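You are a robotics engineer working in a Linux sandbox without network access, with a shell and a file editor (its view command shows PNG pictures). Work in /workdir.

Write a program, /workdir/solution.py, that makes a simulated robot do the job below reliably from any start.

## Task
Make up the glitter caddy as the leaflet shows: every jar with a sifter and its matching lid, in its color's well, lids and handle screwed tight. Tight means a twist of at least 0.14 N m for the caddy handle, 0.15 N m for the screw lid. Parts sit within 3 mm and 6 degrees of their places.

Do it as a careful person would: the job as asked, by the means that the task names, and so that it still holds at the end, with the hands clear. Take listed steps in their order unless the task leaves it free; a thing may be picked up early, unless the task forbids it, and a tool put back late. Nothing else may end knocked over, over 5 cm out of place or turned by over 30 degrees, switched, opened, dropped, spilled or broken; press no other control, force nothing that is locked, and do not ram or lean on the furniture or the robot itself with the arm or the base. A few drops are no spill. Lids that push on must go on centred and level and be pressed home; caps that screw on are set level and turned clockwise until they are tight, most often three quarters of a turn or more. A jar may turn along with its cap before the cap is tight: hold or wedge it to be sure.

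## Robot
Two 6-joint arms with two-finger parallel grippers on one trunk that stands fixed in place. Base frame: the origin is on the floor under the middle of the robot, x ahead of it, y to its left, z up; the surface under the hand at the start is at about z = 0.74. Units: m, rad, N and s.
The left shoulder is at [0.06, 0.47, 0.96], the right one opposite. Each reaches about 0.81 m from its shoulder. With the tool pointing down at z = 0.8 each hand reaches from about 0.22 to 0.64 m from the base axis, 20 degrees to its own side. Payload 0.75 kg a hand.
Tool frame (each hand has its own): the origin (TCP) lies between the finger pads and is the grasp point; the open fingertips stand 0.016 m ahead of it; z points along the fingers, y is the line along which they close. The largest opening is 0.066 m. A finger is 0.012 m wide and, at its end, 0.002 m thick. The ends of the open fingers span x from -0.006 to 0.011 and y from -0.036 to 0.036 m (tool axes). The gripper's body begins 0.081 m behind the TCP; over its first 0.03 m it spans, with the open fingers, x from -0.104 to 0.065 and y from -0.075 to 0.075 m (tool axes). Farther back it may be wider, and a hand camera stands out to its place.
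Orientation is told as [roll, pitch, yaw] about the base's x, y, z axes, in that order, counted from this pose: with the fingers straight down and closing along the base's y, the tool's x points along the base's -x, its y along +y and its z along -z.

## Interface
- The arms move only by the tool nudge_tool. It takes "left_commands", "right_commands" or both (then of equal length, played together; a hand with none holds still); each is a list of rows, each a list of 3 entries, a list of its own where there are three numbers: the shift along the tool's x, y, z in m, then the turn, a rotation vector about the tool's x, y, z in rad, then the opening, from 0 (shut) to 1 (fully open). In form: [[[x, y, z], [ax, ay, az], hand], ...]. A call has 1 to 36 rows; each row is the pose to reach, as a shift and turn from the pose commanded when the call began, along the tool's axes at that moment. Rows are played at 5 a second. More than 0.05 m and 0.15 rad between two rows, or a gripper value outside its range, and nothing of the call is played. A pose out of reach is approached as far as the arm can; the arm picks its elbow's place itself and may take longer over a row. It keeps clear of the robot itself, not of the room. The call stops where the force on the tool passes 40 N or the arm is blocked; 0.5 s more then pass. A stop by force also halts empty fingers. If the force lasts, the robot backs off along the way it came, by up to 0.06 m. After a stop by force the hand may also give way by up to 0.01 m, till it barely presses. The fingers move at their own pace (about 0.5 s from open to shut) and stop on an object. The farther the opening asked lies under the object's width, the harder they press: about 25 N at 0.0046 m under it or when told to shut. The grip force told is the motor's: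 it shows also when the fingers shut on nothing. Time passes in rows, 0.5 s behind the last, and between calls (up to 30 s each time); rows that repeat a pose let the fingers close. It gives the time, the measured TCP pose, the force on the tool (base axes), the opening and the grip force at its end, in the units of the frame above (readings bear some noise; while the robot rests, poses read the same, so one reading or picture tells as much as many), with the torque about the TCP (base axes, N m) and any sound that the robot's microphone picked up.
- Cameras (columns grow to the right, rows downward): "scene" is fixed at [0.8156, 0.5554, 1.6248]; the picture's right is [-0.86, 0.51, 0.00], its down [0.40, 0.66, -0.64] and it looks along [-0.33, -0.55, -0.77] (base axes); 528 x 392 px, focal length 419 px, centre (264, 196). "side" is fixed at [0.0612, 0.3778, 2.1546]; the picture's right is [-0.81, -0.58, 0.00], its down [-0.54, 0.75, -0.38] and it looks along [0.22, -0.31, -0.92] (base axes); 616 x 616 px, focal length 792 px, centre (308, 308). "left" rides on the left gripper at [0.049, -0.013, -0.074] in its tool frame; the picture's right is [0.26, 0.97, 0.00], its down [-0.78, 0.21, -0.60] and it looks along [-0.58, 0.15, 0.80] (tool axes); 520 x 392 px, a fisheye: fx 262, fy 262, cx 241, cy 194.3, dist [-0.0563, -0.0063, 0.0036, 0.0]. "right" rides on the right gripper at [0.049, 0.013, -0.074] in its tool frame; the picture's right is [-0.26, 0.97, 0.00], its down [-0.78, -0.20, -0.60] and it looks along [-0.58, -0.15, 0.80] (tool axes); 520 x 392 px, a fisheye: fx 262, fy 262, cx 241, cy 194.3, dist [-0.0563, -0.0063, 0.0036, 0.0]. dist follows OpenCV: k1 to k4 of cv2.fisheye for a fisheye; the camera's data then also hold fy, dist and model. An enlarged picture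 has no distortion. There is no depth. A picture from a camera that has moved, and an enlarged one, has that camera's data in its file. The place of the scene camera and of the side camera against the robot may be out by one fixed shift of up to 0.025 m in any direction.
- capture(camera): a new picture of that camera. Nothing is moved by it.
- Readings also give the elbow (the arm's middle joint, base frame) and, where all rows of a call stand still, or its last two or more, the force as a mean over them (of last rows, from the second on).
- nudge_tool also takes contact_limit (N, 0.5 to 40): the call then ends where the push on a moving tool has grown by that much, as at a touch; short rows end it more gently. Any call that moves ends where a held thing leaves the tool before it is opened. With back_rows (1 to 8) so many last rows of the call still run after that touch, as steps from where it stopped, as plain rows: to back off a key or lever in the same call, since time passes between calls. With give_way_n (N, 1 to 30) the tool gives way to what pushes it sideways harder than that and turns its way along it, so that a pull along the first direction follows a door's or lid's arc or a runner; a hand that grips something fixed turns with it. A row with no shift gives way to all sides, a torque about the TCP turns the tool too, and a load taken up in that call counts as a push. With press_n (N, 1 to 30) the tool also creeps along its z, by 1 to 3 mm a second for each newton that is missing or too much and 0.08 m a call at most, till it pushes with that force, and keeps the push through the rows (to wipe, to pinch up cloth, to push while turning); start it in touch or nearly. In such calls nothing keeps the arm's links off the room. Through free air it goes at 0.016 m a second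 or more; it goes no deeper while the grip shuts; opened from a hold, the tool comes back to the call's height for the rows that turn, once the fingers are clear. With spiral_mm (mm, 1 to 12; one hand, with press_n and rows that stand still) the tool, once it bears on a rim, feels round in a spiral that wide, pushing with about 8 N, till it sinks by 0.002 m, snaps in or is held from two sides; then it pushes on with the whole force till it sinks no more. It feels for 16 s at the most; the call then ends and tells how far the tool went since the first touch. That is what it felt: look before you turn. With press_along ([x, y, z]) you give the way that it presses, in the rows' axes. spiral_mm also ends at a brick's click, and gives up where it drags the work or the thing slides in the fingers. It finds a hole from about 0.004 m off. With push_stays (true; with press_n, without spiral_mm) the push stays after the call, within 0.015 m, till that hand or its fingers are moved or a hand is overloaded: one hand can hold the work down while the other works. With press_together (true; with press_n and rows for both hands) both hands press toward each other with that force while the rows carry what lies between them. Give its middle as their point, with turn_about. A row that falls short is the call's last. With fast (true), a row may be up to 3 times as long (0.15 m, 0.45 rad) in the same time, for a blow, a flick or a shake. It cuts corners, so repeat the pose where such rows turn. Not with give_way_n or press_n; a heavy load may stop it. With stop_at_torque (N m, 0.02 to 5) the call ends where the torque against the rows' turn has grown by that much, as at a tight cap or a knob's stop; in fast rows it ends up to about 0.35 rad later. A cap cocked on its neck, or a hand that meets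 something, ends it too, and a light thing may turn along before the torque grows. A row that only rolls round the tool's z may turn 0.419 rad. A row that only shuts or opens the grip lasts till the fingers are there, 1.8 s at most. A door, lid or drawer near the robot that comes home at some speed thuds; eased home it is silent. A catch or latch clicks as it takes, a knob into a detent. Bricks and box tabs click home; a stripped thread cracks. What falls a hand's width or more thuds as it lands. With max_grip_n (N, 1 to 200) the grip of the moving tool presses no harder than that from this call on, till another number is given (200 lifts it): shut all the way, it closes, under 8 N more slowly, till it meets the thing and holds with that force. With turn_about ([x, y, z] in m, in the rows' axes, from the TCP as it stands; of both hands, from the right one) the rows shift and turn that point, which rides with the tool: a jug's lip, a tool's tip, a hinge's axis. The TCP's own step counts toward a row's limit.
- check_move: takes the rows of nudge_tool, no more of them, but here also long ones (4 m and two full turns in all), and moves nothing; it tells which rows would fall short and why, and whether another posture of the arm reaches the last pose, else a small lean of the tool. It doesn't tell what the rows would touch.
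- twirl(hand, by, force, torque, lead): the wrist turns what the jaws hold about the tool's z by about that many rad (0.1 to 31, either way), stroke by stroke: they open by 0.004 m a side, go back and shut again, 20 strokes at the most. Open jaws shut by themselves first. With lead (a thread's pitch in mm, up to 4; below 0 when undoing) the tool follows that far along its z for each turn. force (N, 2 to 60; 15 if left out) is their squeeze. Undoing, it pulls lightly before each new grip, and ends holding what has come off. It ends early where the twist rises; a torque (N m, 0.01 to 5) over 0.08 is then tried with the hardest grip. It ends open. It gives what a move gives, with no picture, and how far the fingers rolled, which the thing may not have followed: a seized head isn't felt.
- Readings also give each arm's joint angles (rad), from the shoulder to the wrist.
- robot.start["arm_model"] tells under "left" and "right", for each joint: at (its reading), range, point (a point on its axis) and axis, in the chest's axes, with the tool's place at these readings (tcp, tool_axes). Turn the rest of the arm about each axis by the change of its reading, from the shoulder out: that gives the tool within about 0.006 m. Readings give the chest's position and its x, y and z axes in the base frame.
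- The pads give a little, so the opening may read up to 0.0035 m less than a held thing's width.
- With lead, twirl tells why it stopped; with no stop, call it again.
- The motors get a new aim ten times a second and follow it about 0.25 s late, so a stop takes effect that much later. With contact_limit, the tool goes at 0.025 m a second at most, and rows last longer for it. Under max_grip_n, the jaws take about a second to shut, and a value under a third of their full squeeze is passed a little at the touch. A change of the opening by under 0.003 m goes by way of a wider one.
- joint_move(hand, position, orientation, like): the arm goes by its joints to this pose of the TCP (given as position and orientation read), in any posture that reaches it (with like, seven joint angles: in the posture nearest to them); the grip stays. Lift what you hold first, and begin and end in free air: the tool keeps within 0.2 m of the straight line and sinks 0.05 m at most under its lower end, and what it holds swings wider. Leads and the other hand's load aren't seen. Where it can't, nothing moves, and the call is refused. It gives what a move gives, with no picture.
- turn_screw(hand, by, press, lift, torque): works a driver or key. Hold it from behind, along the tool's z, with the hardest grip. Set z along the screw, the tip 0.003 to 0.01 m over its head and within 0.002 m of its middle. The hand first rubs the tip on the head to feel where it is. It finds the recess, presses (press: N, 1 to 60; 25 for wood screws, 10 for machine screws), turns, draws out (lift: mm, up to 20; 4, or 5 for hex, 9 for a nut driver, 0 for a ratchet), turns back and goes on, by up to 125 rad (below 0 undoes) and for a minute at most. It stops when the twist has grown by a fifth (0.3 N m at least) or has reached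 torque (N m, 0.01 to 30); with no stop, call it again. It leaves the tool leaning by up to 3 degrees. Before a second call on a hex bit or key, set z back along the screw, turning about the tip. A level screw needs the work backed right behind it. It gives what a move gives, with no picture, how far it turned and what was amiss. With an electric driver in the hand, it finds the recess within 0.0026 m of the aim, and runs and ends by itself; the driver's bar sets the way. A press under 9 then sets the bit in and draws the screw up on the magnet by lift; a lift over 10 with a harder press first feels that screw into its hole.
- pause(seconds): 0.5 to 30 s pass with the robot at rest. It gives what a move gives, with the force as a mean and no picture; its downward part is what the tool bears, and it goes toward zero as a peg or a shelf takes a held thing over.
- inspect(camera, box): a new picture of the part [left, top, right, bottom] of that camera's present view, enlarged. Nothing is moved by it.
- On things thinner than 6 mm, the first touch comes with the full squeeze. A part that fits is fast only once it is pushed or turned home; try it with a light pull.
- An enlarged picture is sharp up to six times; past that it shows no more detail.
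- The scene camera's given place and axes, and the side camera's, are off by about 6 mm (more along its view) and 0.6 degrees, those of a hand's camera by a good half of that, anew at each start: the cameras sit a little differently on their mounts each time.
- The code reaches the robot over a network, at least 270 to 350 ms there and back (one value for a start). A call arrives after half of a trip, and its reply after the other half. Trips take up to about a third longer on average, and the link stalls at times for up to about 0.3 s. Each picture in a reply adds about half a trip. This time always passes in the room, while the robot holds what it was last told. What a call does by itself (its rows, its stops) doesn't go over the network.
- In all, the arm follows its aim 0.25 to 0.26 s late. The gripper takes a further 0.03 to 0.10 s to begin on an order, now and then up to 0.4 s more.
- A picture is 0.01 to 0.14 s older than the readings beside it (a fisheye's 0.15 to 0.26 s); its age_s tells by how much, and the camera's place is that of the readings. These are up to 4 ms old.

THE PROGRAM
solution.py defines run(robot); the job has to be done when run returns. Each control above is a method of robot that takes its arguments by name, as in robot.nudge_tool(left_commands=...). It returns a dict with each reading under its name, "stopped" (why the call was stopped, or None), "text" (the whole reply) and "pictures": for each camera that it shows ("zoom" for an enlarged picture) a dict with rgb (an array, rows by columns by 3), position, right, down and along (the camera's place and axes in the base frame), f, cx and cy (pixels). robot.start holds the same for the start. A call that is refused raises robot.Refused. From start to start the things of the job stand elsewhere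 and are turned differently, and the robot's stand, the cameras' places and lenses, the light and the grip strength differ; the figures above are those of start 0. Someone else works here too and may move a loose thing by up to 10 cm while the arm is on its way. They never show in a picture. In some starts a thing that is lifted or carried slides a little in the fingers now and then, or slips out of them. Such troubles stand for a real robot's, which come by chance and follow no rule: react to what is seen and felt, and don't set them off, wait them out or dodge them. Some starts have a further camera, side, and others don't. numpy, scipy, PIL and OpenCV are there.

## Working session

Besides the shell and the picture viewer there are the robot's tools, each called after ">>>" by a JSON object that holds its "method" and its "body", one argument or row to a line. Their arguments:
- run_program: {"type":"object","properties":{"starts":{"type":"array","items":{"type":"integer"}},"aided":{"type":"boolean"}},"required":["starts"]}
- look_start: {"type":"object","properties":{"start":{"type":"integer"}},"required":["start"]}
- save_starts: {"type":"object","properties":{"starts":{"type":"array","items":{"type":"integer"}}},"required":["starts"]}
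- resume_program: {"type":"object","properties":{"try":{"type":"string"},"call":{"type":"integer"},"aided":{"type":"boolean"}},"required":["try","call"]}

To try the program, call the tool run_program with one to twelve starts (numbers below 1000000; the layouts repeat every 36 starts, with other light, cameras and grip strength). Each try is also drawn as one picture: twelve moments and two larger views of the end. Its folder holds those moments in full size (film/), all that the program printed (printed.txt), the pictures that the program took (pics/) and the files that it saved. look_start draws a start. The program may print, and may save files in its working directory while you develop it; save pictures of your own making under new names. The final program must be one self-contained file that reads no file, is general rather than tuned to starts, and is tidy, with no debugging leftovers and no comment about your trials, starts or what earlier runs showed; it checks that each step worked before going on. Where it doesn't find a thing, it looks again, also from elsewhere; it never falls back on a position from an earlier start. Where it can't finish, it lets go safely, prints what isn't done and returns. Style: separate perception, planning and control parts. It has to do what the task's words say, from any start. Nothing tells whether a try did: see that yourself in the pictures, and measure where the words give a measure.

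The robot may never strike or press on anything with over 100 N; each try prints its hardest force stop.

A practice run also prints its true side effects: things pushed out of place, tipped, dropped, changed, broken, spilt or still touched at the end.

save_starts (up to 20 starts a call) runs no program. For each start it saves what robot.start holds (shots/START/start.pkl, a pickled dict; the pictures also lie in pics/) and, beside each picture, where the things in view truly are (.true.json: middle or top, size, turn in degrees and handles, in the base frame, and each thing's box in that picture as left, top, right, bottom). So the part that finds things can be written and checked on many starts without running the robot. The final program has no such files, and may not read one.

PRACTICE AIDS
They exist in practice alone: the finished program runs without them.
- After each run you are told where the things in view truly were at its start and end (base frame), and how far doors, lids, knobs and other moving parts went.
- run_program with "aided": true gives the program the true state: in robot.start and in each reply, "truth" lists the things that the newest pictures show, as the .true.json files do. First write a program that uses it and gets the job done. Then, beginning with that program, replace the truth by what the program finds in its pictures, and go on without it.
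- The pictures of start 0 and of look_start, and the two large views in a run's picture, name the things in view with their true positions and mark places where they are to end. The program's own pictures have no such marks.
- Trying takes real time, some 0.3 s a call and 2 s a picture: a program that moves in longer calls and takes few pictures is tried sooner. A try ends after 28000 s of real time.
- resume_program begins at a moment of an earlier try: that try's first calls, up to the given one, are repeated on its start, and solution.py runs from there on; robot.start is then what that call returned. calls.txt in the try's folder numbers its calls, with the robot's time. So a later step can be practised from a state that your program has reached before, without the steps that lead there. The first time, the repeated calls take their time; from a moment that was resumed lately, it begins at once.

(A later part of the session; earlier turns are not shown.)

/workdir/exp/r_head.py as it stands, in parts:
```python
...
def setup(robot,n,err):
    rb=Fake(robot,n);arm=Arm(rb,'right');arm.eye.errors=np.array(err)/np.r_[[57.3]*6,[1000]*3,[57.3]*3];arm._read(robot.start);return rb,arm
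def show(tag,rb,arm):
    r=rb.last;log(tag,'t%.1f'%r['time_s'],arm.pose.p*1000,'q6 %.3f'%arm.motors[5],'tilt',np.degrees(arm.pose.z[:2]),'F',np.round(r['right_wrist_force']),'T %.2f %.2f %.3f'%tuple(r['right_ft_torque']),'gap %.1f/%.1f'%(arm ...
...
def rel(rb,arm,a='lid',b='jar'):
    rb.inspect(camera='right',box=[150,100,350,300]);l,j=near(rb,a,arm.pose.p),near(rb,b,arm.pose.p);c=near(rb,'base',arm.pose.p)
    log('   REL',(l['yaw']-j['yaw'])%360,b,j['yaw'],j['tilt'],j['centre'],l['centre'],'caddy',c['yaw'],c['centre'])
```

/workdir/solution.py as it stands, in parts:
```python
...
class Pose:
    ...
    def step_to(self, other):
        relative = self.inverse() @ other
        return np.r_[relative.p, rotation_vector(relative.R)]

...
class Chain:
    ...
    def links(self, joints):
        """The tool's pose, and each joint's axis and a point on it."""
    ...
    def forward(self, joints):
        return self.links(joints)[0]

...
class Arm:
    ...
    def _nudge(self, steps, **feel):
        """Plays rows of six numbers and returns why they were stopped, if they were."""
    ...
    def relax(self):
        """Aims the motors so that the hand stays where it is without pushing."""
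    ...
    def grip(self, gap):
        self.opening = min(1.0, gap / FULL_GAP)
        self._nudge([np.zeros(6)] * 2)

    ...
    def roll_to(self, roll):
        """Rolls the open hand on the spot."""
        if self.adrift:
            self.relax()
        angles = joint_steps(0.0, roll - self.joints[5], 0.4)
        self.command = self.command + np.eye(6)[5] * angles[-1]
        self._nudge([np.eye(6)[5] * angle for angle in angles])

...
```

```bash
cd /workdir && cat src/36_table.py; cat tools/spy.py tools/ed.py exp/r_head.py exp/e13.py; ls runs | tail -12; df -h /workdir | tail -1
```

```text
# ======================================================================
# Perception: the table and what lies on it
# ======================================================================

TABLE_TOP = 0.740
MAT_TOP = 0.748
TABLE_BORDER = 0.22  # how far the table runs on beyond the mat, up to the wall


class Grid:
    """Square cells over all of the table that the hands can reach."""

    CELL = 0.003
    CORNER = np.array([0.15, -0.75])
    SHAPE = (270, 480)
    POINTS = np.dstack([CORNER + CELL * np.indices(SHAPE).transpose(1, 2, 0), np.zeros(SHAPE)])

    @classmethod
    def index(cls, points):
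        cells = np.clip(np.rint((points[..., :2] - cls.CORNER) / cls.CELL), 0, np.array(cls.SHAPE) - 1).astype(int)
        return cells[..., 0], cells[..., 1]

    @classmethod
    def at(cls, layer, points):
        return layer[cls.index(points)]

    @classmethod
    def distances(cls, point):
        return np.hypot(cls.POINTS[..., 0] - point[0], cls.POINTS[..., 1] - point[1])

    @classmethod
    def disc(cls, radius):
        return cv2.getStructuringElement(cv2.MORPH_ELLIPSE, (1 + 2 * round(radius / cls.CELL),) * 2)


class Mat:
    """Where the work mat covers the table, and how much bare ground there is around each cell."""

    def __init__(self, views):
        votes, bare = np.zeros((2, *Grid.SHAPE))
        for view in views:
            pixels = view.project(Grid.POINTS + UP * MAT_TOP)
            clear = view.shows_clearly(pixels)
            votes += (view.sample(view.ground[0], pixels) - 0.5) * clear
            bare += (view.sample(np.maximum(*view.ground), pixels) - 0.4) * clear
        self.openness = cv2.filter2D(np.float32(bare > 0), -1, Grid.disc(0.05) / Grid.disc(0.05).sum())
        covered = cv2.morphologyEx((votes > 0).astype(np.uint8), cv2.MORPH_OPEN, Grid.disc(0.021))
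        _, labels, stats, _ = cv2.connectedComponentsWithStats((votes > 0).astype(np.uint8))
        cells = np.argwhere((labels == 1 + stats[1:, cv2.CC_STAT_AREA].argmax()) & (covered > 0))
        corners = cv2.boxPoints(cv2.minAreaRect(np.float32(cells[:, ::-1])))
        inside = cv2.fillConvexPoly(np.zeros(Grid.SHAPE, np.uint8), np.rint(corners).astype(np.int32), 1) > 0
        self.margin = Grid.CELL * (ndimage.distance_transform_edt(inside) - ndimage.distance_transform_edt(~inside))
        self.corner = Grid.POINTS[inside].min(axis=0)  # the near one on the right
        self.ground = np.where(inside, MAT_TOP, TABLE_TOP)


def find_spots(views, paints, caddy):
    """For each paint, the points where the views agree on a patch of it, amid bare ground or on the caddy; best first."""
    levels, on_caddy = (0.762, 0.785, 0.82, 0.845), Grid.distances(caddy) < CADDY_RADIUS + 0.03
    inner, outer = (patch / np.float32(patch.sum()) for patch in
                    (Grid.disc(0.015), Grid.disc(0.033) - np.pad(Grid.disc(0.027), 2)))
    scores = np.zeros((len(paints), len(levels), *Grid.SHAPE), np.float32)
    for k, z in enumerate(levels):
        count = np.zeros(Grid.SHAPE, np.float32)
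        for view in views:
            pixels = np.float32(view.project(Grid.POINTS + UP * z))
            colours, clear = view.sample(view.levels, pixels), np.float32(view.shows_clearly(pixels))
            seen, ring = cv2.filter2D(clear, -1, inner) > 0.8, cv2.filter2D(clear, -1, outer) + 0.01
            bare = np.minimum(1.5 * cv2.filter2D(clear * view.sample(np.maximum(*view.ground), pixels), -1, outer) / ring, 1)
            count += seen
            for score, paint in zip(scores, paints):
                strength = paint_strength(paint, colours)
                excess = cv2.filter2D(strength, -1, inner) - cv2.filter2D(strength * clear, -1, outer) / ring
                score[k] += seen * np.tanh(excess / 0.25) * np.maximum(on_caddy, bare if k < 2 else paint == "brown")
        scores[:, k] /= count + 0.3
    spots = {}
    for score, paint in zip(scores, paints):
        best = score.max(axis=0)
        peaks = np.argwhere((best == cv2.dilate(best, Grid.disc(0.03))) & (best > 0.1))
        spots[paint] = [Grid.POINTS[i, j] + UP * levels[score[:, i, j].argmax()]
                        for i, j in sorted(peaks, key=lambda cell: -best[tuple(cell)])]
    return spots


def find_clutter(views, mat, known):
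    """How high things other than the known ones (point clouds) can stand on each cell.

    A column ends where some picture shows bare ground behind it."""
    masks, covered, free = [], np.zeros(Grid.SHAPE, bool), np.zeros(Grid.SHAPE, bool)
    for view in views:
        pixels = view.project(Grid.POINTS + UP * MAT_TOP)
        wood, unknown = cv2.erode(view.ground[1], np.ones((3, 3), np.uint8)), view.blind.copy()
        on_mat = pixels[(mat.margin > 0.006) & view.shows(pixels, -20)]
        if len(on_mat):
            cv2.fillConvexPoly(wood, cv2.convexHull(np.int32(on_mat)), 0)
        for cloud in known:
            middle = cloud.mean(axis=0)
            if view.shows(view.project(middle), -150):
                cv2.fillConvexPoly(unknown, cv2.convexHull(np.int32(view.project(cloud + 0.008 * unit(cloud - middle)))), 1)
        masks.append(cv2.morphologyEx(view.ground[0] | wood, cv2.MORPH_OPEN, np.ones((7, 7), np.uint8)) * (1 - unknown))
        seen = view.shows(pixels, 3) & (view.sample(unknown, pixels) == 0)
        covered |= seen
        free |= seen & (view.sample(masks[-1], pixels) > 0)
    covered &= ~free & (Grid.POINTS[..., 0] > mat.corner[0])
    covered = cv2.morphologyEx(np.uint8(covered), cv2.MORPH_OPEN, np.ones((2, 2), np.uint8)) > 0
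    covered &= (np.abs(mat.margin) > 0.012)

    steps = np.arange(MAT_TOP, MAT_TOP + 0.25, 0.008)
    feet = Grid.POINTS[covered]
    tops = np.full(len(feet), steps[-1])
    for (view, mask), z in itertools.product(zip(views, masks), steps):
        pixels = view.project(feet + UP * z)
        column, row = np.int32(np.clip(pixels + 0.5, 0, [view.width - 1, view.height - 1])).T
        tops[view.shows(pixels) & (mask[row, column] > 0) & (tops > z)] = z
    heights = np.zeros(Grid.SHAPE)
    heights[covered] = tops
    return heights




# ---------------- development wrapper (not part of the solution) ----------------
import builtins, pickle, time, traceback
np.set_printoptions(precision=1, suppress=True, linewidth=200)
_log = open('log.txt', 'w'); _events = []; _moves = []
def log(*a): builtins.print(*a, file=_log, flush=True)
def _ps(P): return 'None' if P is None else '%s ax%s' % (np.round(P.p * 1000, 1), np.round(np.degrees(np.arcsin(np.clip(P.z[:2], -1, 1))), 1) if abs(P.z[2]) > .8 else np.round(P.z * 10, 1))
class Spy:
    def __init__(s, robot): s.rb = robot; s.start = robot.start; s.Refused = robot.Refused; s.truth = robot.start.get('truth'); s.n = 0; s.t = 0
    def __getattr__(s, name):
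        def f(**k):
            s.n += 1
            try: r = getattr(s.rb, name)(**k)
            except s.Refused as e: log(' #%d REFUSED' % s.n, name, e); raise
            if r.get('truth'): s.truth = r['truth']
            h = k.get('hand') or ('left' if 'left_commands' in k else 'right' if 'right_commands' in k else None)
            o = {a[:5]: round(b, 2) for a, b in k.items() if a not in ('left_commands', 'right_commands', 'position', 'orientation', 'like', 'hand', 'camera', 'box')}
            if h and h + '_position' in r:
                s.t = r['time_s']
                ex = [l[:150] for l in r['text'].split('\n') if not l.startswith(('left_', 'right_', 'chest', 'time_s', 'left joints', 'right joints', 'stopped', 'stops so far'))]
                a = _job.hands.arms[h]; m = a.chain.inverse(Pose(Rotation.from_euler('xyz', r[h + '_orientation']).as_matrix() @ TOOL_DOWN, r[h + '_position']))
                _moves.append((s.n, h, name, len(k.get(h + '_commands', [])), a.motors, a.command, m, bool(o), a.load and a.load.shape.name, [f.name for f in traceback.extract_stack() if f.name != 'g'][-7:-3]))
                log('  #%d' % s.n, name[:5], h[0], len(k.get(h + '_commands', [])), o or '', 't%.0f' % r['time_s'], np.round(a.chain.forward(m + a.eye.offsets).p * 1000, 1), 'q6 %.2f' % m[5], 'F', np.round(r[h + '_wrist_force']).astype(int), 'Tz %.2f' % r[h + '_ft_torque'][2], 'gap %.1f/%.0f' % (r[h + '_finger_gap'] * 1000, r[h + '_finger_force']), (r['stopped'] or '')[:130], ex or '')
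            return r
        return f
def _true(shape, p):
    if not _spy.truth or p is None: return ''
    c = [t for t in _spy.truth if shape in t['name']]
    if not c: return ''
    t = min(c, key=lambda t: norm(_G[0] @ np.array(t['centre']) - p))
    if shape == 'lid' and norm(_G[0] @ np.array(t['centre']) - p) > .04: return ''
    return 'TRUE d%s tilt %s yaw %s' % (np.round((_G[0] @ np.array(t['centre']) - p) * 1000, 1), t['tilt'], t['yaw'])
def _true_caddy():
    b = [t for t in _spy.truth if 'base' in t['name']][0]; R0 = rotation([0, 0, np.radians(b['yaw'] + 90)]); return Pose(R0, np.array(b['centre']) + [0, 0, .005] - .0059 * R0[:, 0])
_G = [Pose()]
def _wrap(owner, name, before=None, after=None):
    f = owner[name] if isinstance(owner, dict) else getattr(owner, name)
    def g(*a, **k):
        if before: before(*a, **k)
        r = f(*a, **k)
        if after: after(r, *a, **k)
        return r
    if isinstance(owner, dict): owner[name] = g
    else: setattr(owner, name, g)
def _raw(P): return None if P is None else (P.R, P.p)
def _zoomed(v, arm, *a):
    W = _job.world
    _events.append(dict(n=_spy.n, who=[f.name for f in traceback.extract_stack() if f.name not in ('g', '_zoomed')][-3:], cam=_raw(v.pose), cast=v.cast, tool=_raw(arm.pose), side=arm.side, motors=v.motors, load=W.parts.index(arm.load) if arm.load else None, hold=_raw(arm.hold), caddy=_raw(W.caddy), parts=[(_raw(p.pose), p.placed, p.well) for p in W.parts], truth=_spy.truth, G=_raw(_G[0]), gap=arm.gap))
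    log('  #%d zoom' % _spy.n, _events[-1]['who'][-2:])
def _calibrated(r, eyes, S):
    log('CAL', _ps(r[0]), 'misses', np.array(r[1]) * 1000, *[e.errors * np.r_[[57.3] * 6, [1000] * 3, [57.3] * 3] for e in eyes])
def _stock(r, s, views):
    W = _job.world
    if _spy.truth:
        A, B = [], []
        for p in W.loose:
            c = [np.array(t['centre']) for t in _spy.truth if p.shape.name in t['name'] and norm(t['centre'] - p.pose.p) < .02]
            if c and p.shape is not HANDLE: A.append(c[0]); B.append(p.pose.p)
        if len(A) > 5:
            A, B = np.array(A), np.array(B); a, b = A - A.mean(0), B - B.mean(0)
            R = rotation(UP * math.atan2(np.sum(np.cross(a, b)[:, 2]), np.sum(a[:, :2] * b[:, :2]))); _G[0] = Pose(R, level(B.mean(0) - R @ A.mean(0)))
    for p in W.parts:
        if not p.placed: log('STOCK', p.paint, p.shape.name, _ps(p.pose), _true(p.shape.name, p.pose and p.pose.p))
    pickle.dump(dict(clutter=np.float16(W.clutter), margin=np.float16(W.mat.margin), openness=np.float16(W.mat.openness)), open('map%d.pkl' % _spy.n, 'wb'))
_last = [None]
def _near(r, *a): _last[0] = r
def _sup(): return 'sup %.2f vis %.2f' % (_last[0].support, _last[0].visible)
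_wrap(Arm, 'zoom', after=_zoomed)
_wrap(globals(), 'calibrate', after=_calibrated)
_wrap(globals(), 'fit_near', after=_near)
_wrap(Scout, '_take_stock', after=_stock)
_wrap(Scout, 'look_round', after=lambda r, s, a, p, *k: [log('ROUND', q.paint, q.shape.name, _ps(q.pose), _true(q.shape.name, q.pose and q.pose.p)) for q in s.world.parts if not q.placed and (not q.pose or q.last_spot is not None and norm(q.pose.p - p) < .25)])
_wrap(Scout, 'spot', after=lambda r, s, a, p: log(' spot', _sup(), _ps(p.pose), _true(p.shape.name, p.pose and p.pose.p)))
_wrap(Scout, 'check_hold', after=lambda r, s, a, *v: log(' hold', _sup(), 'grip pt', np.round(a.hold @ (UP * a.load.shape.grip) * 1000, 1), 'ax', np.degrees([math.atan2(-a.hold.z[0], -a.hold.z[2]), a.hold.z[1]]), _ps(a.load.pose), _true(a.load.shape.name, a.load.pose.p)))
_wrap(World, 'move_caddy', before=lambda w, P: log(' caddy', _sup() if _last[0] else '', 'step', w.caddy.step_to(P)[[0, 1, 2, 5]] * [1e3, 1e3, 1e3, 57.3], 'TRUE d%s' % (P.step_to(_G[0] @ _true_caddy())[[0, 1, 2, 5]] * [1e3, 1e3, 1e3, 57.3]) if _spy.truth else ''))
_wrap(Scout, 'centre', after=lambda r, s, v, p, *w: log(' centre', p.shape.name, _sup(), 'off seat', (p.pose.p - s.world.seat(p).p) * 1000, _true(p.shape.name, p.pose.p)))
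_wrap(Scout, 'measure', after=lambda r, s, v, p: log(' measure', p.shape.name, _sup(), _ps(s.world.seat(p).inverse() @ p.pose), _true(p.shape.name, p.pose.p)))
_wrap(Arm, 'line_up', after=lambda r, a, P, way, tol, point=PAD: log(' lined', (a.pose @ point - P @ point) * 1000))
_wrap(Planner, 'transfer', after=lambda T, s, p, *k: T and log('PICK t%.0f' % _spy.t, p.paint, p, _ps(p.pose), T.grasp.side, 'cost %.1f/%.1f slant %.0f gap %.0f' % (T.grasp.cost, T.cost, np.degrees(T.grasp.slant), T.grasp.gap * 1000), 'seat' if T.seats else _ps(T.goal)))
_wrap(globals(), 'fit_loose', after=lambda r, p, v, *a: log('  # loose', p.paint, p.shape.name, '%.2f vis %.1f' % (r.support, r.visible), _ps(r.pose)))
_wrap(Handler, 'insert', after=lambda r, h, a: log(' inserted', (a.load.pose.p - h.world.seat(a.load).p) * 1000, _true(a.load.shape.name, a.load.pose.p)))
_wrap(Handler, 'drag_caddy', before=lambda h, s: log('DRAG', s * 1000))
_setbacks = []
def _sb(s, *a): Exception.__init__(s, *a); _setbacks.append(a[0]); log('SETBACK #%d' % _spy.n, *a, _sup() if _last[0] else '')
Setback.__init__ = _sb
def _made(r, j, robot):
    global _job; _job = j
_wrap(Job, '__init__', after=_made)
_run = run
def run(robot):
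    global _spy; _spy = Spy(robot); t = time.process_time()
    try: _run(_spy)
    except Exception: log(traceback.format_exc()); builtins.print(traceback.format_exc()[-500:])
    pickle.dump(_events, open('events.pkl', 'wb')); pickle.dump(_moves, open('moves.pkl', 'wb'))
    builtins.print('done %d/16, calls %d, pictures %d, cpu %.0f s, setbacks %d' % (sum(p.done for p in _job.world.parts), _spy.n, len(_events), time.process_time() - t, len(_setbacks)))
def sub(f,a,b):
    f='/workdir/'+f;s=open(f).read(); assert s.count(a)>=1,(f,a); open(f,'w').write(s.replace(a,b,1))
def between(f,a,b,new):
    f='/workdir/'+f;s=open(f).read();i=s.index(a);j=s.index(b,i+1) if b else len(s);open(f,'w').write(s[:i]+new+s[j:])

import pickle
np.set_printoptions(precision=1, suppress=True, linewidth=200)
_f=open('log.txt','w')
def log(*a): print(*a,file=_f,flush=True)
class Fake:
    def __init__(s,rb,n):
        s.rb=rb;s.Refused=rb.Refused;s.start=pickle.load(open(f'/workdir/shots/{n}/start.pkl','rb'));s.last=rb.start
    def __getattr__(s,name):
        def f(**k):
            r=getattr(s.rb,name)(**k)
            if 'right_position' in r: s.last=r
            if r.get('truth'): s.truth=r['truth']
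            return r
        return f
def setup(robot,n,err):
    rb=Fake(robot,n);arm=Arm(rb,'right');arm.eye.errors=np.array(err)/np.r_[[57.3]*6,[1000]*3,[57.3]*3];arm._read(robot.start);return rb,arm
def show(tag,rb,arm):
    r=rb.last;log(tag,'t%.1f'%r['time_s'],arm.pose.p*1000,'q6 %.3f'%arm.motors[5],'tilt',np.degrees(arm.pose.z[:2]),'F',np.round(r['right_wrist_force']),'T %.2f %.2f %.3f'%tuple(r['right_ft_torque']),'gap %.1f/%.1f'%(arm.gap*1000,arm.squeeze),(r['stopped'] or '')[:70])
def near(rb,name,p): return min([t for t in rb.truth if name in t['name']],key=lambda t:norm(np.array(t['centre'][:2])-p[:2]))
def rel(rb,arm,a='lid',b='jar'):
    rb.inspect(camera='right',box=[150,100,350,300]);l,j=near(rb,a,arm.pose.p),near(rb,b,arm.pose.p);c=near(rb,'base',arm.pose.p)
    log('   REL',(l['yaw']-j['yaw'])%360,b,j['yaw'],j['tilt'],j['centre'],l['centre'],'caddy',c['yaw'],c['centre'])

def run(robot):
    rb,arm=setup(robot,33,[0.9,-0.1,0.3,-0.8,-2.7,2.,1.7,0.1,3.2,0.2,0,0])
    arm.opening=0.0
    np.set_printoptions(precision=2)
    def go(cmd,n=3):
        aim=arm.chain.forward(arm.command)
        steps=[aim.step_to(arm.chain.forward(c)) for c in list(np.linspace(arm.command,cmd,n+1)[1:])+[cmd]*2];arm.command=cmd;arm._nudge(steps)
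        t,ax,pv=arm.chain.links(arm.motors);r=rb.last
        tau=np.cross(ax,t.p-pv)@r['right_wrist_force']+ax@r['right_ft_torque']
        log('lag',np.degrees(arm.motors-cmd),'tau',tau,'F',np.round(r['right_wrist_force'],1),'d',(t.p-p0)*1000)
    for K2,K3 in ((300,300),(200,300),(300,150),(200,120)):
        arm.relax();c0=arm.command.copy();t,ax,pv=arm.chain.links(arm.motors);p0=t.p;lev=np.cross(ax,t.p-pv)[:,2];log('K',K2,K3,lev)
        for F in (5,10,15,20,10,0):
            go(c0-lev*F/np.array([1e9,K2,K3,1e9,1e9,1e9]))
            if norm(arm.chain.forward(arm.motors).p-p0)>.006: go(c0);break
        rel(rb,arm)
029_start5
030_start4
031_start4
032_start4
033_start0
034_start0
034_start13
034_start33
034_start5
035_start33
036_start33
037_start33
/dev/vda        252G  3.9G   78G   5% /
```

```bash
cd /workdir && grep -n "#44[0-9]\|#45[0-9]\|#46[0-9]" runs/034_start33/log.txt | cut -c1-260 | head -40; cat runs/037_start33/log.txt | cut -c1-200 | head -20
```

```text
647:  #440 nudge r 13  t782 [369.7 -13.  856.5] q6 -2.47 F [2 2 4] Tz 0.04 gap 44.4/33  
648:  #441 zoom ['insert', '_bring_over']
652:  #442 nudge r 4  t784 [394.5 -16.  853.1] q6 -2.51 F [-10 -11  -1] Tz -0.02 gap 44.4/33  
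653:  #443 nudge r 2  t786 [397.7 -14.3 847.9] q6 -2.52 F [ -9 -12   0] Tz 0.01 gap 44.4/33  
654:  #444 nudge r 4  t787 [395.9 -13.4 846.7] q6 -2.51 F [12 15 -1] Tz 0.02 gap 44.4/33  
655:  #445 nudge r 2  t788 [395.5 -14.6 847.3] q6 -2.51 F [ 4  6 -3] Tz -0.03 gap 44.4/33  
656:  #446 nudge r 4  t790 [396.9 -15.7 844.9] q6 -2.51 F [4 5 2] Tz 0.02 gap 44.4/33  
657:  #447 nudge r 2  t791 [396.2 -15.6 843.7] q6 -2.51 F [ -8 -10   0] Tz -0.01 gap 44.4/33  
658:  #448 nudge r 2  t793 [395.9 -15.5 842.7] q6 -2.51 F [-8 -9  1] Tz 0.01 gap 44.4/33  
659:  #449 nudge r 2  t794 [397.  -13.8 841.2] q6 -2.51 F [ -7 -10   0] Tz 0.04 gap 44.4/33  
661:  #450 nudge r 5  t796 [397.1 -14.5 834.1] q6 -2.52 F [3 4 3] Tz -0.02 gap 44.4/33  
662:  #451 nudge r 5  t798 [397.6 -14.5 826.7] q6 -2.51 F [2 2 9] Tz -0.07 gap 44.4/33  
664:  #452 nudge r 36 {'press': 4.0, 'stop_': 0.12} t806 [394.8 -13.1 822.3] q6 2.26 F [-2 -2  7] Tz -0.01 gap 44.4/34  
665:  #453 joint r 0  t807 [394.8 -13.2 822.3] q6 2.27 F [ 0  0 -1] Tz 0.01 gap 44.4/33  
666:  #454 nudge r 2  t809 [394.7 -13.5 821.5] q6 2.27 F [8 9 0] Tz -0.01 gap 56.4/0  
667:  #455 nudge r 13  t812 [394.6 -13.7 820.7] q6 -2.63 F [ 4  5 -1] Tz -0.02 gap 56.4/0  
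668:  #456 zoom ['tighten', '_take_anew']
670:  #457 nudge r 3  t814 [394.4 -15.1 831.8] q6 -2.63 F [10 13 -2] Tz -0.02 gap 56.4/0  
672:  #458 nudge r 5  t816 [392.8 -16.9 822.5] q6 -2.62 F [-2 -2  3] Tz -0.01 gap 56.4/0  
673:  #459 nudge r 2  t818 [392.7 -16.9 822. ] q6 -2.62 F [-4 -5  3] Tz 0.01 gap 43.0/33  
674:  #460 nudge r 36 {'press': 4.0, 'stop_': 0.12} t827 [392.5 -15.9 819.9] q6 2.16 F [ 0 -1  8] Tz 0.03 gap 43.0/32  
675:  #461 joint r 0  t828 [392.6 -15.8 819.9] q6 2.17 F [2 1 1] Tz 0.02 gap 43.0/33  
676:  #462 nudge r 19 {'press': 21.0, 'stop_': np.float64(0.2)} t832 [393.8 -15.  819.5] q6 2.30 F [1 2 4] Tz -0.03 gap 43.2/33 stopped in row 11 (right hand): the torque grew by the amount asked; the commanded pose is now the measured one 
677:  #463 joint r 0  t833 [393.8 -15.1 819.6] q6 2.30 F [-2 -3 -1] Tz 0.00 gap 43.2/33  
678:  #464 nudge r 2  t834 [393.7 -15.3 819.8] q6 2.30 F [-3 -3 -1] Tz 0.03 gap 56.1/0  
679:  #465 nudge r 6  t836 [392.6 -16.6 876.4] q6 2.30 F [ 0  1 -4] Tz -0.04 gap 56.1/0  
680:  #466 zoom ['tighten', '_finish']
683:  #467 nudge r 15  t841 [ 377.6 -438.7  922.6] q6 -0.73 F [7 0 0] Tz 0.09 gap 66.0/0  
684:  #468 nudge r 5  t843 [ 316.2 -480.3  906.9] q6 -1.35 F [ 6 -2  1] Tz 0.08 gap 66.0/0  
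685:  #469 zoom ['look_round', 'look']
K 300 300 [ 0.   -0.56 -0.28  0.01  0.01  0.  ]
lag [-0.02  0.98 -0.24 -0.02  0.54  0.22] tau [ 0.47  0.7   1.89  0.11  1.56 -0.02] F [-5.5 -6.   0.6] d [-0.5 -0.9  0.2]
lag [-0.03  0.29 -0.16 -0.    0.1   0.18] tau [-0.14 -6.59 -5.16 -0.05 -1.68 -0.01] F [6.2 7.8 9.7] d [-0.3 -0.7 -0.1]
lag [-0.01 -0.4  -0.12 -0.07 -0.21  0.2 ] tau [-0.49 -4.92 -1.49 -0.2   0.93  0.  ] F [-2.9 -5.3  9.6] d [-0.2 -0.7 -0.1]
lag [-0.01 -0.97 -0.3  -0.07 -0.26  0.2 ] tau [-0.07 -9.58 -6.16 -0.02 -1.26 -0.01] F [ 4.   5.1 15.3] d [-0.3 -0.8 -0.2]
lag [-0.03  0.18  0.05  0.01 -0.08  0.17] tau [ 0.2  -1.11  1.27  0.03  1.71 -0.02] F [-6.5 -8.1  3.8] d [-0.3 -0.8 -0.1]
lag [-0.03  1.32  0.46  0.01 -0.01  0.17] tau [ 0.12  0.03 -0.89  0.01 -0.95 -0.01] F [ 2.6  3.8 -1.2] d [-0.2 -0.6 -0.1]
   REL 125.0 jar -147.0 1 [0.392, -0.018, 0.782] [0.392, -0.018, 0.813] caddy -89.0 [0.379, -0.079, 0.765]
K 200 300 [ 0.   -0.56 -0.28  0.01  0.01  0.  ]
lag [ 0.02  0.44  0.33 -0.07 -0.32 -0.01] tau [ 0.23 -3.6  -2.78  0.05 -0.94 -0.02] F [2.6 4.1 5.2] d [ 0.  -0.1 -0.2]
lag [ 0.02 -0.4   0.15 -0.06 -0.37 -0.01] tau [-0.27 -4.18 -0.64 -0.21  1.37 -0.05] F [-4.7 -7.2  8.8] d [-0.1 -0.2 -0.3]
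lag [ 0.03 -1.22  0.03 -0.06 -0.49 -0.  ] tau [ -0.18 -11.15  -6.94  -0.05  -1.09   0.03] F [ 4.4  5.4 18.4] d [-0.3 -0.3 -0.8]
lag [ 0.03 -1.99 -0.23 -0.03 -0.48 -0.01] tau [ -0.01 -11.64  -5.27   0.02   0.64   0.  ] F [-2.4 -3.2 21.1] d [-0.5 -0.3 -1.1]
lag [ 0.03 -0.13 -0.23  0.02  0.05 -0.12] tau [ 0.06 -3.18  0.07 -0.05  1.54 -0.04] F [-5.9 -7.8  7.2] d [-0.6 -0.2 -0.9]
lag [ 0.05  1.45  0.31 -0.04 -0.04  0.03] tau [-0.3  -0.96 -2.76 -0.1  -2.24  0.01] F [ 7.7  9.4 -0.9] d [-0.4  0.  -0.8]
   REL 125.0 jar -147.0 1 [0.392, -0.018, 0.782] [0.392, -0.018, 0.813] caddy -89.0 [0.379, -0.079, 0.765]
K 300 150 [ 0.   -0.56 -0.28  0.01  0.01  0.  ]
lag [-0.04  0.54  0.41  0.1  -0.48 -0.1 ] tau [-0.03 -3.73 -3.18 -0.06 -1.24 -0.02] F [4.1 5.3 5.1] d [-0.3 -0.4  0.1]
lag [-0.02  0.03 -0.18  0.01 -0.38 -0.06] tau [ 0.02 -4.81 -2.77 -0.04 -0.47 -0.01] F [0.4 0.6 7.7] d [-0.3 -0.6  0.1]
lag [-0.04 -0.73 -0.26  0.04 -0.56 -0.1 ] tau [-0.12 -7.44 -3.99 -0.12 -0.29  0.02] F [ 0.3  0.1 12.6] d [-0.8 -1.4  0.1]
```

```bash
cd /workdir && cat > exp/e14.py <<'EOF'

def run(robot):
    rb,arm=setup(robot,33,[0.9,-0.1,0.3,-0.8,-2.7,2.,1.7,0.1,3.2,0.2,0,0])
    arm.opening=0.0
    def press(F):
        arm.relax()
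        t,ax,pv=arm.chain.links(arm.motors)
        cmd=arm.command-np.cross(ax,t.p-pv)[:,2]*F/np.array([1e9,200,300,1e9,1e9,1e9])
        aim=arm.chain.forward(arm.command)
        steps=[aim.step_to(arm.chain.forward(c)) for c in list(np.linspace(arm.command,cmd,5)[1:])];arm.command=cmd;arm._nudge(steps)
        show('pressed',rb,arm)
    def turn(angle,pace,T):
        n=int(abs(angle)/pace)
        s=arm._nudge([np.eye(6)[5]*a for a in np.linspace(0,angle,n+1)[1:]],stop_at_torque=T);show('turned %.2f T%.3f'%(angle,T),rb,arm);return 'torque' in s
    def regrip(q):
        arm.relax();arm.grip(0.056);arm.roll_to(q);arm.grip(0);show('regrip',rb,arm)
    rel(rb,arm)
    regrip(-2.6)
    press(8);turn(4.8,.145,.12);rel(rb,arm)
    regrip(0)
    for T in (.06,.09,.12):
        press(21);m=turn(-.4,.02,T);rel(rb,arm)
        if not m: break
    for k in range(3):
        for i in range(3):
            press(21);m=turn(.6,.03,.19);rel(rb,arm)
            if m: break
        regrip(0)
        for T in (.10,.13,.15,.17,.19,.22):
            press(23);m=turn(-.3,.012,T);rel(rb,arm)
            if not m: break
EOF
cat src/*.py exp/r_head.py exp/e14.py > solution.py
```

```text
(no output)
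```

>>> {"method": "resume_program", "body": {
  "try": "034_start33",
  "call": 452,
  "aided": true
}}

```text
start 33: the program ran to its end; ended at 1057 s after 121 calls; force stops 0; side effects: caddy jar gold is still touched; caddy lid gold is still touched; picture: runs/038_start33/film.png
truly, at the start (base frame, m): caddy base middle [0.486, 0.0, 0.765], turned -90.0 degrees; sifter middle [0.465, 0.129, 0.756], turned 89.0 degrees; sealed glitter jar middle [0.524, 0.409, 0.776], turned 58.0 degrees; sifter middle [0.449, -0.147, 0.756], turned 83.0 degrees; sealed glitter jar middle [0.467, 0.484, 0.768], turned -82.0 degrees; sifter middle [0.3, -0.298, 0.756], turned 132.0 degrees; sealed glitter jar middle [0.326, 0.444, 0.773], turned -131.0 degrees; sifter middle [0.278, -0.085, 0.753], turned -14.0 degrees; sealed glitter jar middle [0.473, 0.211, 0.776], turned 159.0 degrees; sifter middle [0.589, -0.157, 0.756], turned -129.0 degrees; sealed glitter jar middle [0.27, 0.278, 0.773], turned -79.0 degrees; caddy handle middle [0.647, -0.363, 0.794], turned -110.0 degrees; screw lid middle [0.347, -0.435, 0.758], turned -62.0 degrees; screw lid middle [0.585, -0.267, 0.759], turned 73.0 degrees; screw lid middle [0.327, -0.221, 0.759], turned -131.0 degrees; screw lid middle [0.536, -0.412, 0.759], turned -1.0 degrees
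truly, at the end (base frame, m): caddy base middle [0.379, -0.079, 0.765], turned -89.0 degrees; sifter middle [0.322, -0.042, 0.812], turned 73.0 degrees; sealed glitter jar middle [0.436, -0.078, 0.782], turned -108.0 degrees; sealed glitter jar middle [0.391, -0.022, 0.782], turned 44.0 degrees; sifter middle [0.436, -0.077, 0.812], turned 146.0 degrees; sealed glitter jar middle [0.322, -0.042, 0.782], turned 141.0 degrees; sifter middle [0.325, -0.115, 0.812], turned -62.0 degrees; sealed glitter jar middle [0.325, -0.116, 0.782], turned 126.0 degrees; sifter middle [0.394, -0.136, 0.812], turned -114.0 degrees; sealed glitter jar middle [0.394, -0.136, 0.782], turned -81.0 degrees; caddy handle middle [0.647, -0.363, 0.794], turned -110.0 degrees; screw lid middle [0.347, -0.435, 0.758], turned -62.0 degrees; screw lid middle [0.391, -0.022, 0.811], turned -58.0 degrees; screw lid middle [0.327, -0.221, 0.759], turned -131.0 degrees; screw lid middle [0.536, -0.412, 0.759], turned -1.0 degrees; screw lid middle [0.481, -0.337, 0.759], turned -67.0 degrees
```

```bash
cd /workdir && cut -c1-190 runs/038_start33/log.txt
```

```text
   REL 125.0 jar -147.0 1 [0.392, -0.018, 0.782] [0.393, -0.018, 0.813] caddy -89.0 [0.379, -0.079, 0.765]
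regrip t814.8 [395.  -13.6 822.8] q6 -2.637 tilt [-1.6 -0.4] F [ 6.  8. -0.] T -0.21 0.19 0.040 gap 43.0/32.6 
pressed t817.4 [394.9 -14.2 822. ] q6 -2.637 tilt [-1.5 -0.4] F [2. 3. 7.] T 0.03 -0.04 0.010 gap 43.0/33.2 
turned 4.80 T0.120 t826.1 [394.4 -14.5 820.9] q6 2.156 tilt [-1.7 -0.6] F [-5. -6.  4.] T 0.25 -0.36 0.070 gap 43.0/32.9 
   REL 258.0 jar 166.0 2 [0.391, -0.019, 0.783] [0.392, -0.019, 0.812] caddy -89.0 [0.379, -0.079, 0.765]
regrip t833.5 [393.8 -14.9 820. ] q6 -0.036 tilt [-1.8 -0.6] F [ 4.  6. -1.] T -0.25 0.15 0.010 gap 43.2/33.3 
pressed t836.3 [393.5 -15.6 819.9] q6 -0.035 tilt [-2.1 -1. ] F [ -8. -11.  23.] T 0.16 -0.31 -0.030 gap 43.2/33.0 
turned -0.40 T0.060 t843.1 [394.2 -15.5 819.9] q6 -0.421 tilt [-2.  -1.1] F [-4. -5. 24.] T -0.15 -0.34 -0.070 gap 43.2/33.1 
   REL 278.0 jar 168.0 0 [0.392, -0.019, 0.782] [0.392, -0.019, 0.811] caddy -89.0 [0.379, -0.079, 0.765]
pressed t846.4 [393.9 -16.2 820.1] q6 -0.423 tilt [-2.1 -1.2] F [-3. -3. 24.] T -0.18 -0.27 0.010 gap 43.2/32.9 
turned 0.60 T0.190 t852.5 [394.2 -15.  819.3] q6 0.159 tilt [-2.1 -1.2] F [-1. -2. 24.] T -0.08 -0.03 0.170 gap 43.2/32.4 
   REL 254.0 jar 159.0 0 [0.392, -0.019, 0.782] [0.392, -0.019, 0.811] caddy -89.0 [0.379, -0.079, 0.765]
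pressed t855.7 [393.6 -15.3 819. ] q6 0.160 tilt [-2.4 -1.6] F [ -7. -11.  23.] T 0.23 -0.25 -0.020 gap 43.2/32.9 
turned 0.60 T0.190 t862.6 [392.7 -15.1 817.9] q6 0.734 tilt [-2.4 -1.4] F [ 4.  6. 25.] T -0.04 0.20 0.220 gap 43.0/32.8 
   REL 253.0 jar 129.0 0 [0.39, -0.019, 0.782] [0.39, -0.019, 0.811] caddy -89.0 [0.379, -0.079, 0.765]
pressed t865.9 [392.6 -15.7 818.1] q6 0.736 tilt [-2.4 -1.4] F [-4. -4. 23.] T 0.19 -0.05 0.020 gap 43.0/32.7 
turned 0.60 T0.190 t872.3 [392.5 -15.3 817.7] q6 1.306 tilt [-2.5 -1.4] F [-4. -6. 22.] T 0.52 -0.04 0.150 gap 43.2/32.5 
   REL 252.0 jar 98.0 0 [0.39, -0.02, 0.782] [0.39, -0.019, 0.811] caddy -89.0 [0.379, -0.079, 0.765]
regrip t879.0 [392.5 -16.5 816.6] q6 -0.045 tilt [-2.7 -1.5] F [-2. -2.  0.] T 0.17 -0.24 -0.050 gap 44.4/33.3 
pressed t881.7 [392.6 -17.1 816.1] q6 -0.045 tilt [-2.5 -1.4] F [-4. -6. 24.] T 0.22 -0.32 0.000 gap 44.4/33.1 
turned -0.30 T0.100 t883.4 [392.5 -17.  815.9] q6 -0.057 tilt [-2.6 -1.3] F [3. 4. 3.] T -0.02 -0.01 0.010 gap 44.4/33.2 stopped in row 4 (right hand): the torque grew by the amount asked; t
   REL 252.0 jar 98.0 0 [0.39, -0.02, 0.782] [0.39, -0.021, 0.811] caddy -89.0 [0.379, -0.079, 0.765]
pressed t886.6 [392.7 -17.2 815.9] q6 -0.055 tilt [-2.6 -1.2] F [ 1.  1. 26.] T -0.21 0.04 0.010 gap 44.4/32.9 
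turned -0.30 T0.130 t892.0 [392.5 -18.  811.3] q6 -0.193 tilt [-2.8 -1.6] F [4. 6. 3.] T -0.06 -0.05 0.020 gap 43.7/30.4 stopped in row 14 (right hand): the torque grew by the amount asked; 
   REL 253.0 jar 100.0 0 [0.39, -0.021, 0.782] [0.391, -0.021, 0.811] caddy -89.0 [0.379, -0.079, 0.765]
pressed t895.2 [392.6 -18.3 811.2] q6 -0.193 tilt [-2.7 -1.6] F [ 8. 10. 29.] T -0.24 -0.07 0.030 gap 43.7/30.7 
turned -0.30 T0.150 t898.5 [392.9 -18.  811.2] q6 -0.253 tilt [-3.  -1.7] F [3. 5. 2.] T -0.04 -0.03 0.020 gap 43.7/30.6 stopped in row 8 (right hand): the torque grew by the amount asked; t
   REL 253.0 jar 103.0 1 [0.391, -0.021, 0.782] [0.391, -0.021, 0.811] caddy -89.0 [0.379, -0.079, 0.765]
pressed t901.6 [392.6 -18.5 811. ] q6 -0.252 tilt [-2.9 -1.7] F [ 1.  1. 23.] T -0.09 -0.33 0.020 gap 43.7/30.6 
turned -0.30 T0.170 t904.9 [392.7 -18.3 811. ] q6 -0.310 tilt [-3.  -1.7] F [3. 6. 3.] T -0.03 -0.08 0.000 gap 43.7/29.9 stopped in row 8 (right hand): the torque grew by the amount asked; t
   REL 253.0 jar 106.0 1 [0.391, -0.021, 0.782] [0.391, -0.021, 0.811] caddy -89.0 [0.379, -0.079, 0.765]
pressed t908.1 [392.7 -18.5 810.9] q6 -0.309 tilt [-2.8 -1.6] F [ 6.  8. 27.] T -0.29 -0.19 0.030 gap 43.7/29.9 
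turned -0.30 T0.190 t917.2 [392.9 -18.8 809.2] q6 -0.586 tilt [-3.1 -1.8] F [ 7. 10. 26.] T -0.25 -0.21 -0.140 gap 43.2/29.0 
   REL 254.0 jar 117.0 1 [0.39, -0.021, 0.782] [0.39, -0.021, 0.811] caddy -89.0 [0.379, -0.079, 0.765]
pressed t920.5 [392.9 -18.7 809.2] q6 -0.587 tilt [-3.  -1.8] F [-6. -6. 22.] T 0.27 -0.39 -0.010 gap 43.2/29.3 
turned 0.60 T0.190 t928.2 [391.5 -18.2 807.7] q6 -0.006 tilt [-3.2 -1.7] F [-2. -4. 21.] T 0.25 -0.31 0.160 gap 43.2/28.5 
   REL 254.0 jar 84.0 0 [0.39, -0.021, 0.782] [0.39, -0.021, 0.811] caddy -89.0 [0.379, -0.079, 0.765]
pressed t931.6 [392.3 -18.9 807.8] q6 -0.004 tilt [-3.2 -1.8] F [-8. -9. 24.] T 0.24 -0.17 0.020 gap 43.2/28.9 
turned 0.60 T0.190 t936.3 [391.5 -17.9 807.7] q6 0.228 tilt [-3.3 -1.6] F [-1. -2.  2.] T 0.21 -0.10 -0.040 gap 43.2/28.7 stopped in row 10 (right hand): the torque grew by the amount asked;
   REL 254.0 jar 71.0 0 [0.391, -0.021, 0.782] [0.39, -0.021, 0.811] caddy -89.0 [0.379, -0.079, 0.765]
regrip t942.7 [392.  -17.7 808.2] q6 -0.030 tilt [-3.2 -1.6] F [ 3.  3. -0.] T 0.11 -0.03 0.040 gap 44.2/32.9 
pressed t945.3 [392.4 -18.  808.1] q6 -0.029 tilt [-3.1 -1.5] F [ 7.  8. 29.] T -0.14 -0.01 -0.010 gap 44.2/32.9 
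turned -0.30 T0.100 t947.0 [392.4 -17.8 808.2] q6 -0.044 tilt [-3.2 -1.5] F [-0. -1.  3.] T 0.09 -0.18 -0.010 gap 44.2/32.5 stopped in row 4 (right hand): the torque grew by the amount asked
   REL 254.0 jar 72.0 0 [0.391, -0.021, 0.782] [0.391, -0.021, 0.811] caddy -89.0 [0.379, -0.079, 0.765]
pressed t950.4 [392.4 -18.1 807.9] q6 -0.043 tilt [-3.1 -1.5] F [ 2.  1. 27.] T 0.02 -0.36 0.000 gap 44.2/33.1 
turned -0.30 T0.130 t952.1 [392.4 -18.  808. ] q6 -0.055 tilt [-3.1 -1.5] F [-1. -0.  4.] T 0.06 -0.20 0.020 gap 44.2/32.6 stopped in row 4 (right hand): the torque grew by the amount asked;
   REL 254.0 jar 73.0 1 [0.391, -0.021, 0.782] [0.391, -0.021, 0.811] caddy -89.0 [0.379, -0.079, 0.765]
pressed t955.4 [392.6 -18.2 807.8] q6 -0.055 tilt [-3.1 -1.6] F [ 4.  6. 27.] T -0.22 0.00 0.010 gap 44.2/32.3 
turned -0.30 T0.150 t964.0 [393.  -18.5 807.3] q6 -0.294 tilt [-3.1 -1.5] F [-6. -7. -0.] T 0.21 -0.16 0.000 gap 43.7/31.3 stopped in row 23 (right hand): the torque grew by the amount asked
   REL 255.0 jar 86.0 1 [0.391, -0.021, 0.782] [0.391, -0.022, 0.811] caddy -89.0 [0.379, -0.079, 0.765]
pressed t967.2 [392.8 -19.  807.1] q6 -0.289 tilt [-2.9 -1.5] F [ 0. -0. 25.] T -0.24 -0.23 0.030 gap 43.7/31.1 
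turned -0.30 T0.170 t970.3 [392.8 -18.6 807.1] q6 -0.343 tilt [-2.9 -1.4] F [-0.  0.  3.] T 0.08 -0.17 0.020 gap 43.7/31.6 stopped in row 8 (right hand): the torque grew by the amount asked;
   REL 256.0 jar 88.0 0 [0.391, -0.021, 0.782] [0.391, -0.021, 0.811] caddy -89.0 [0.379, -0.079, 0.765]
pressed t973.5 [393.1 -18.6 806.9] q6 -0.341 tilt [-2.9 -1.4] F [ -7. -10.  24.] T 0.10 -0.48 0.030 gap 43.7/31.4 
turned -0.30 T0.190 t983.0 [393.2 -18.7 806.4] q6 -0.619 tilt [-2.9 -1.5] F [ 6.  9. 28.] T -0.25 -0.34 -0.160 gap 43.7/31.7 
   REL 256.0 jar 104.0 1 [0.391, -0.021, 0.782] [0.391, -0.021, 0.811] caddy -89.0 [0.379, -0.079, 0.765]
pressed t986.3 [393.1 -18.8 806.4] q6 -0.622 tilt [-2.8 -1.4] F [ 8.  9. 24.] T -0.11 -0.14 0.000 gap 43.7/31.6 
turned 0.60 T0.190 t993.2 [391.5 -16.5 805.8] q6 -0.047 tilt [-3.  -1.4] F [ 6.  9. 23.] T -0.01 -0.07 0.190 gap 43.0/29.7 
   REL 256.0 jar 71.0 0 [0.39, -0.019, 0.782] [0.39, -0.019, 0.811] caddy -89.0 [0.379, -0.079, 0.765]
pressed t996.4 [391.8 -16.5 805.8] q6 -0.043 tilt [-3.2 -1.6] F [-6. -8. 22.] T 0.29 -0.28 0.010 gap 43.0/29.6 
turned 0.60 T0.190 t1003.3 [390.9 -15.6 805.3] q6 0.534 tilt [-3.1 -1.3] F [-5. -6. 23.] T 0.43 -0.17 0.110 gap 43.0/29.1 
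   REL 256.0 jar 38.0 0 [0.39, -0.019, 0.782] [0.39, -0.019, 0.811] caddy -89.0 [0.379, -0.079, 0.765]
pressed t1006.7 [390.8 -15.7 805.3] q6 0.539 tilt [-2.9 -1.2] F [-2. -2. 23.] T 0.22 -0.07 0.000 gap 43.0/28.6 
turned 0.60 T0.190 t1011.7 [391.  -15.3 805.1] q6 0.880 tilt [-3.3 -1.2] F [-0.  0.  3.] T 0.11 -0.08 -0.050 gap 43.0/28.6 stopped in row 14 (right hand): the torque grew by the amount asked
   REL 256.0 jar 18.0 1 [0.39, -0.019, 0.782] [0.39, -0.019, 0.811] caddy -89.0 [0.379, -0.079, 0.765]
regrip t1019.1 [391.5 -16.  805.6] q6 -0.033 tilt [-3.4 -1.1] F [3. 4. 0.] T -0.08 -0.03 0.010 gap 42.3/33.2 
pressed t1021.9 [391.6 -16.5 804.8] q6 -0.034 tilt [-3.6 -1. ] F [-5. -7. 23.] T 0.31 -0.09 -0.020 gap 42.3/33.0 
turned -0.30 T0.100 t1023.6 [391.7 -16.3 804.6] q6 -0.045 tilt [-3.6 -0.9] F [ 0. -0.  2.] T 0.04 -0.04 0.010 gap 42.3/33.3 stopped in row 4 (right hand): the torque grew by the amount asked
   REL 257.0 jar 18.0 0 [0.39, -0.02, 0.782] [0.39, -0.02, 0.811] caddy -89.0 [0.379, -0.079, 0.765]
pressed t1026.8 [392.3 -16.5 804.7] q6 -0.042 tilt [-3.6 -1.1] F [ 3.  3. 29.] T -0.13 0.04 0.020 gap 42.3/32.5 
turned -0.30 T0.130 t1028.5 [392.4 -16.4 804.7] q6 -0.055 tilt [-3.6 -0.9] F [ 0. -0.  2.] T 0.12 -0.13 0.010 gap 42.3/32.0 stopped in row 4 (right hand): the torque grew by the amount asked
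   REL 256.0 jar 19.0 0 [0.39, -0.02, 0.782] [0.39, -0.02, 0.811] caddy -89.0 [0.379, -0.079, 0.765]
pressed t1031.7 [393.2 -17.4 804.8] q6 -0.056 tilt [-3.5 -1. ] F [ 3.  4. 27.] T -0.19 0.08 0.020 gap 42.3/32.1 
turned -0.30 T0.150 t1035.3 [393.4 -17.5 804.9] q6 -0.113 tilt [-3.8 -1. ] F [-0. -1.  4.] T 0.06 -0.14 -0.020 gap 42.3/32.5 stopped in row 9 (right hand): the torque grew by the amount aske
   REL 256.0 jar 22.0 0 [0.391, -0.021, 0.782] [0.391, -0.021, 0.811] caddy -89.0 [0.379, -0.079, 0.765]
pressed t1038.4 [393.1 -18.  804.5] q6 -0.113 tilt [-3.8 -1.1] F [-1. -1. 24.] T -0.05 -0.37 0.010 gap 42.3/33.2 
turned -0.30 T0.170 t1043.5 [393.  -17.8 804.5] q6 -0.229 tilt [-4. -1.] F [-0.  0.  2.] T 0.07 -0.11 0.030 gap 42.3/32.7 stopped in row 13 (right hand): the torque grew by the amount asked;
   REL 257.0 jar 28.0 1 [0.391, -0.021, 0.782] [0.391, -0.022, 0.811] caddy -89.0 [0.379, -0.079, 0.765]
pressed t1046.6 [392.8 -18.1 804.5] q6 -0.227 tilt [-3.9 -1.2] F [-3. -3. 26.] T -0.20 -0.16 0.030 gap 42.3/32.8 
turned -0.30 T0.190 t1056.8 [393.6 -18.8 802.9] q6 -0.508 tilt [-4.  -1.1] F [ 5.  7. 27.] T -0.33 -0.26 -0.130 gap 42.3/33.5 
   REL 257.0 jar 44.0 1 [0.391, -0.022, 0.782] [0.391, -0.022, 0.811] caddy -89.0 [0.379, -0.079, 0.765]
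```

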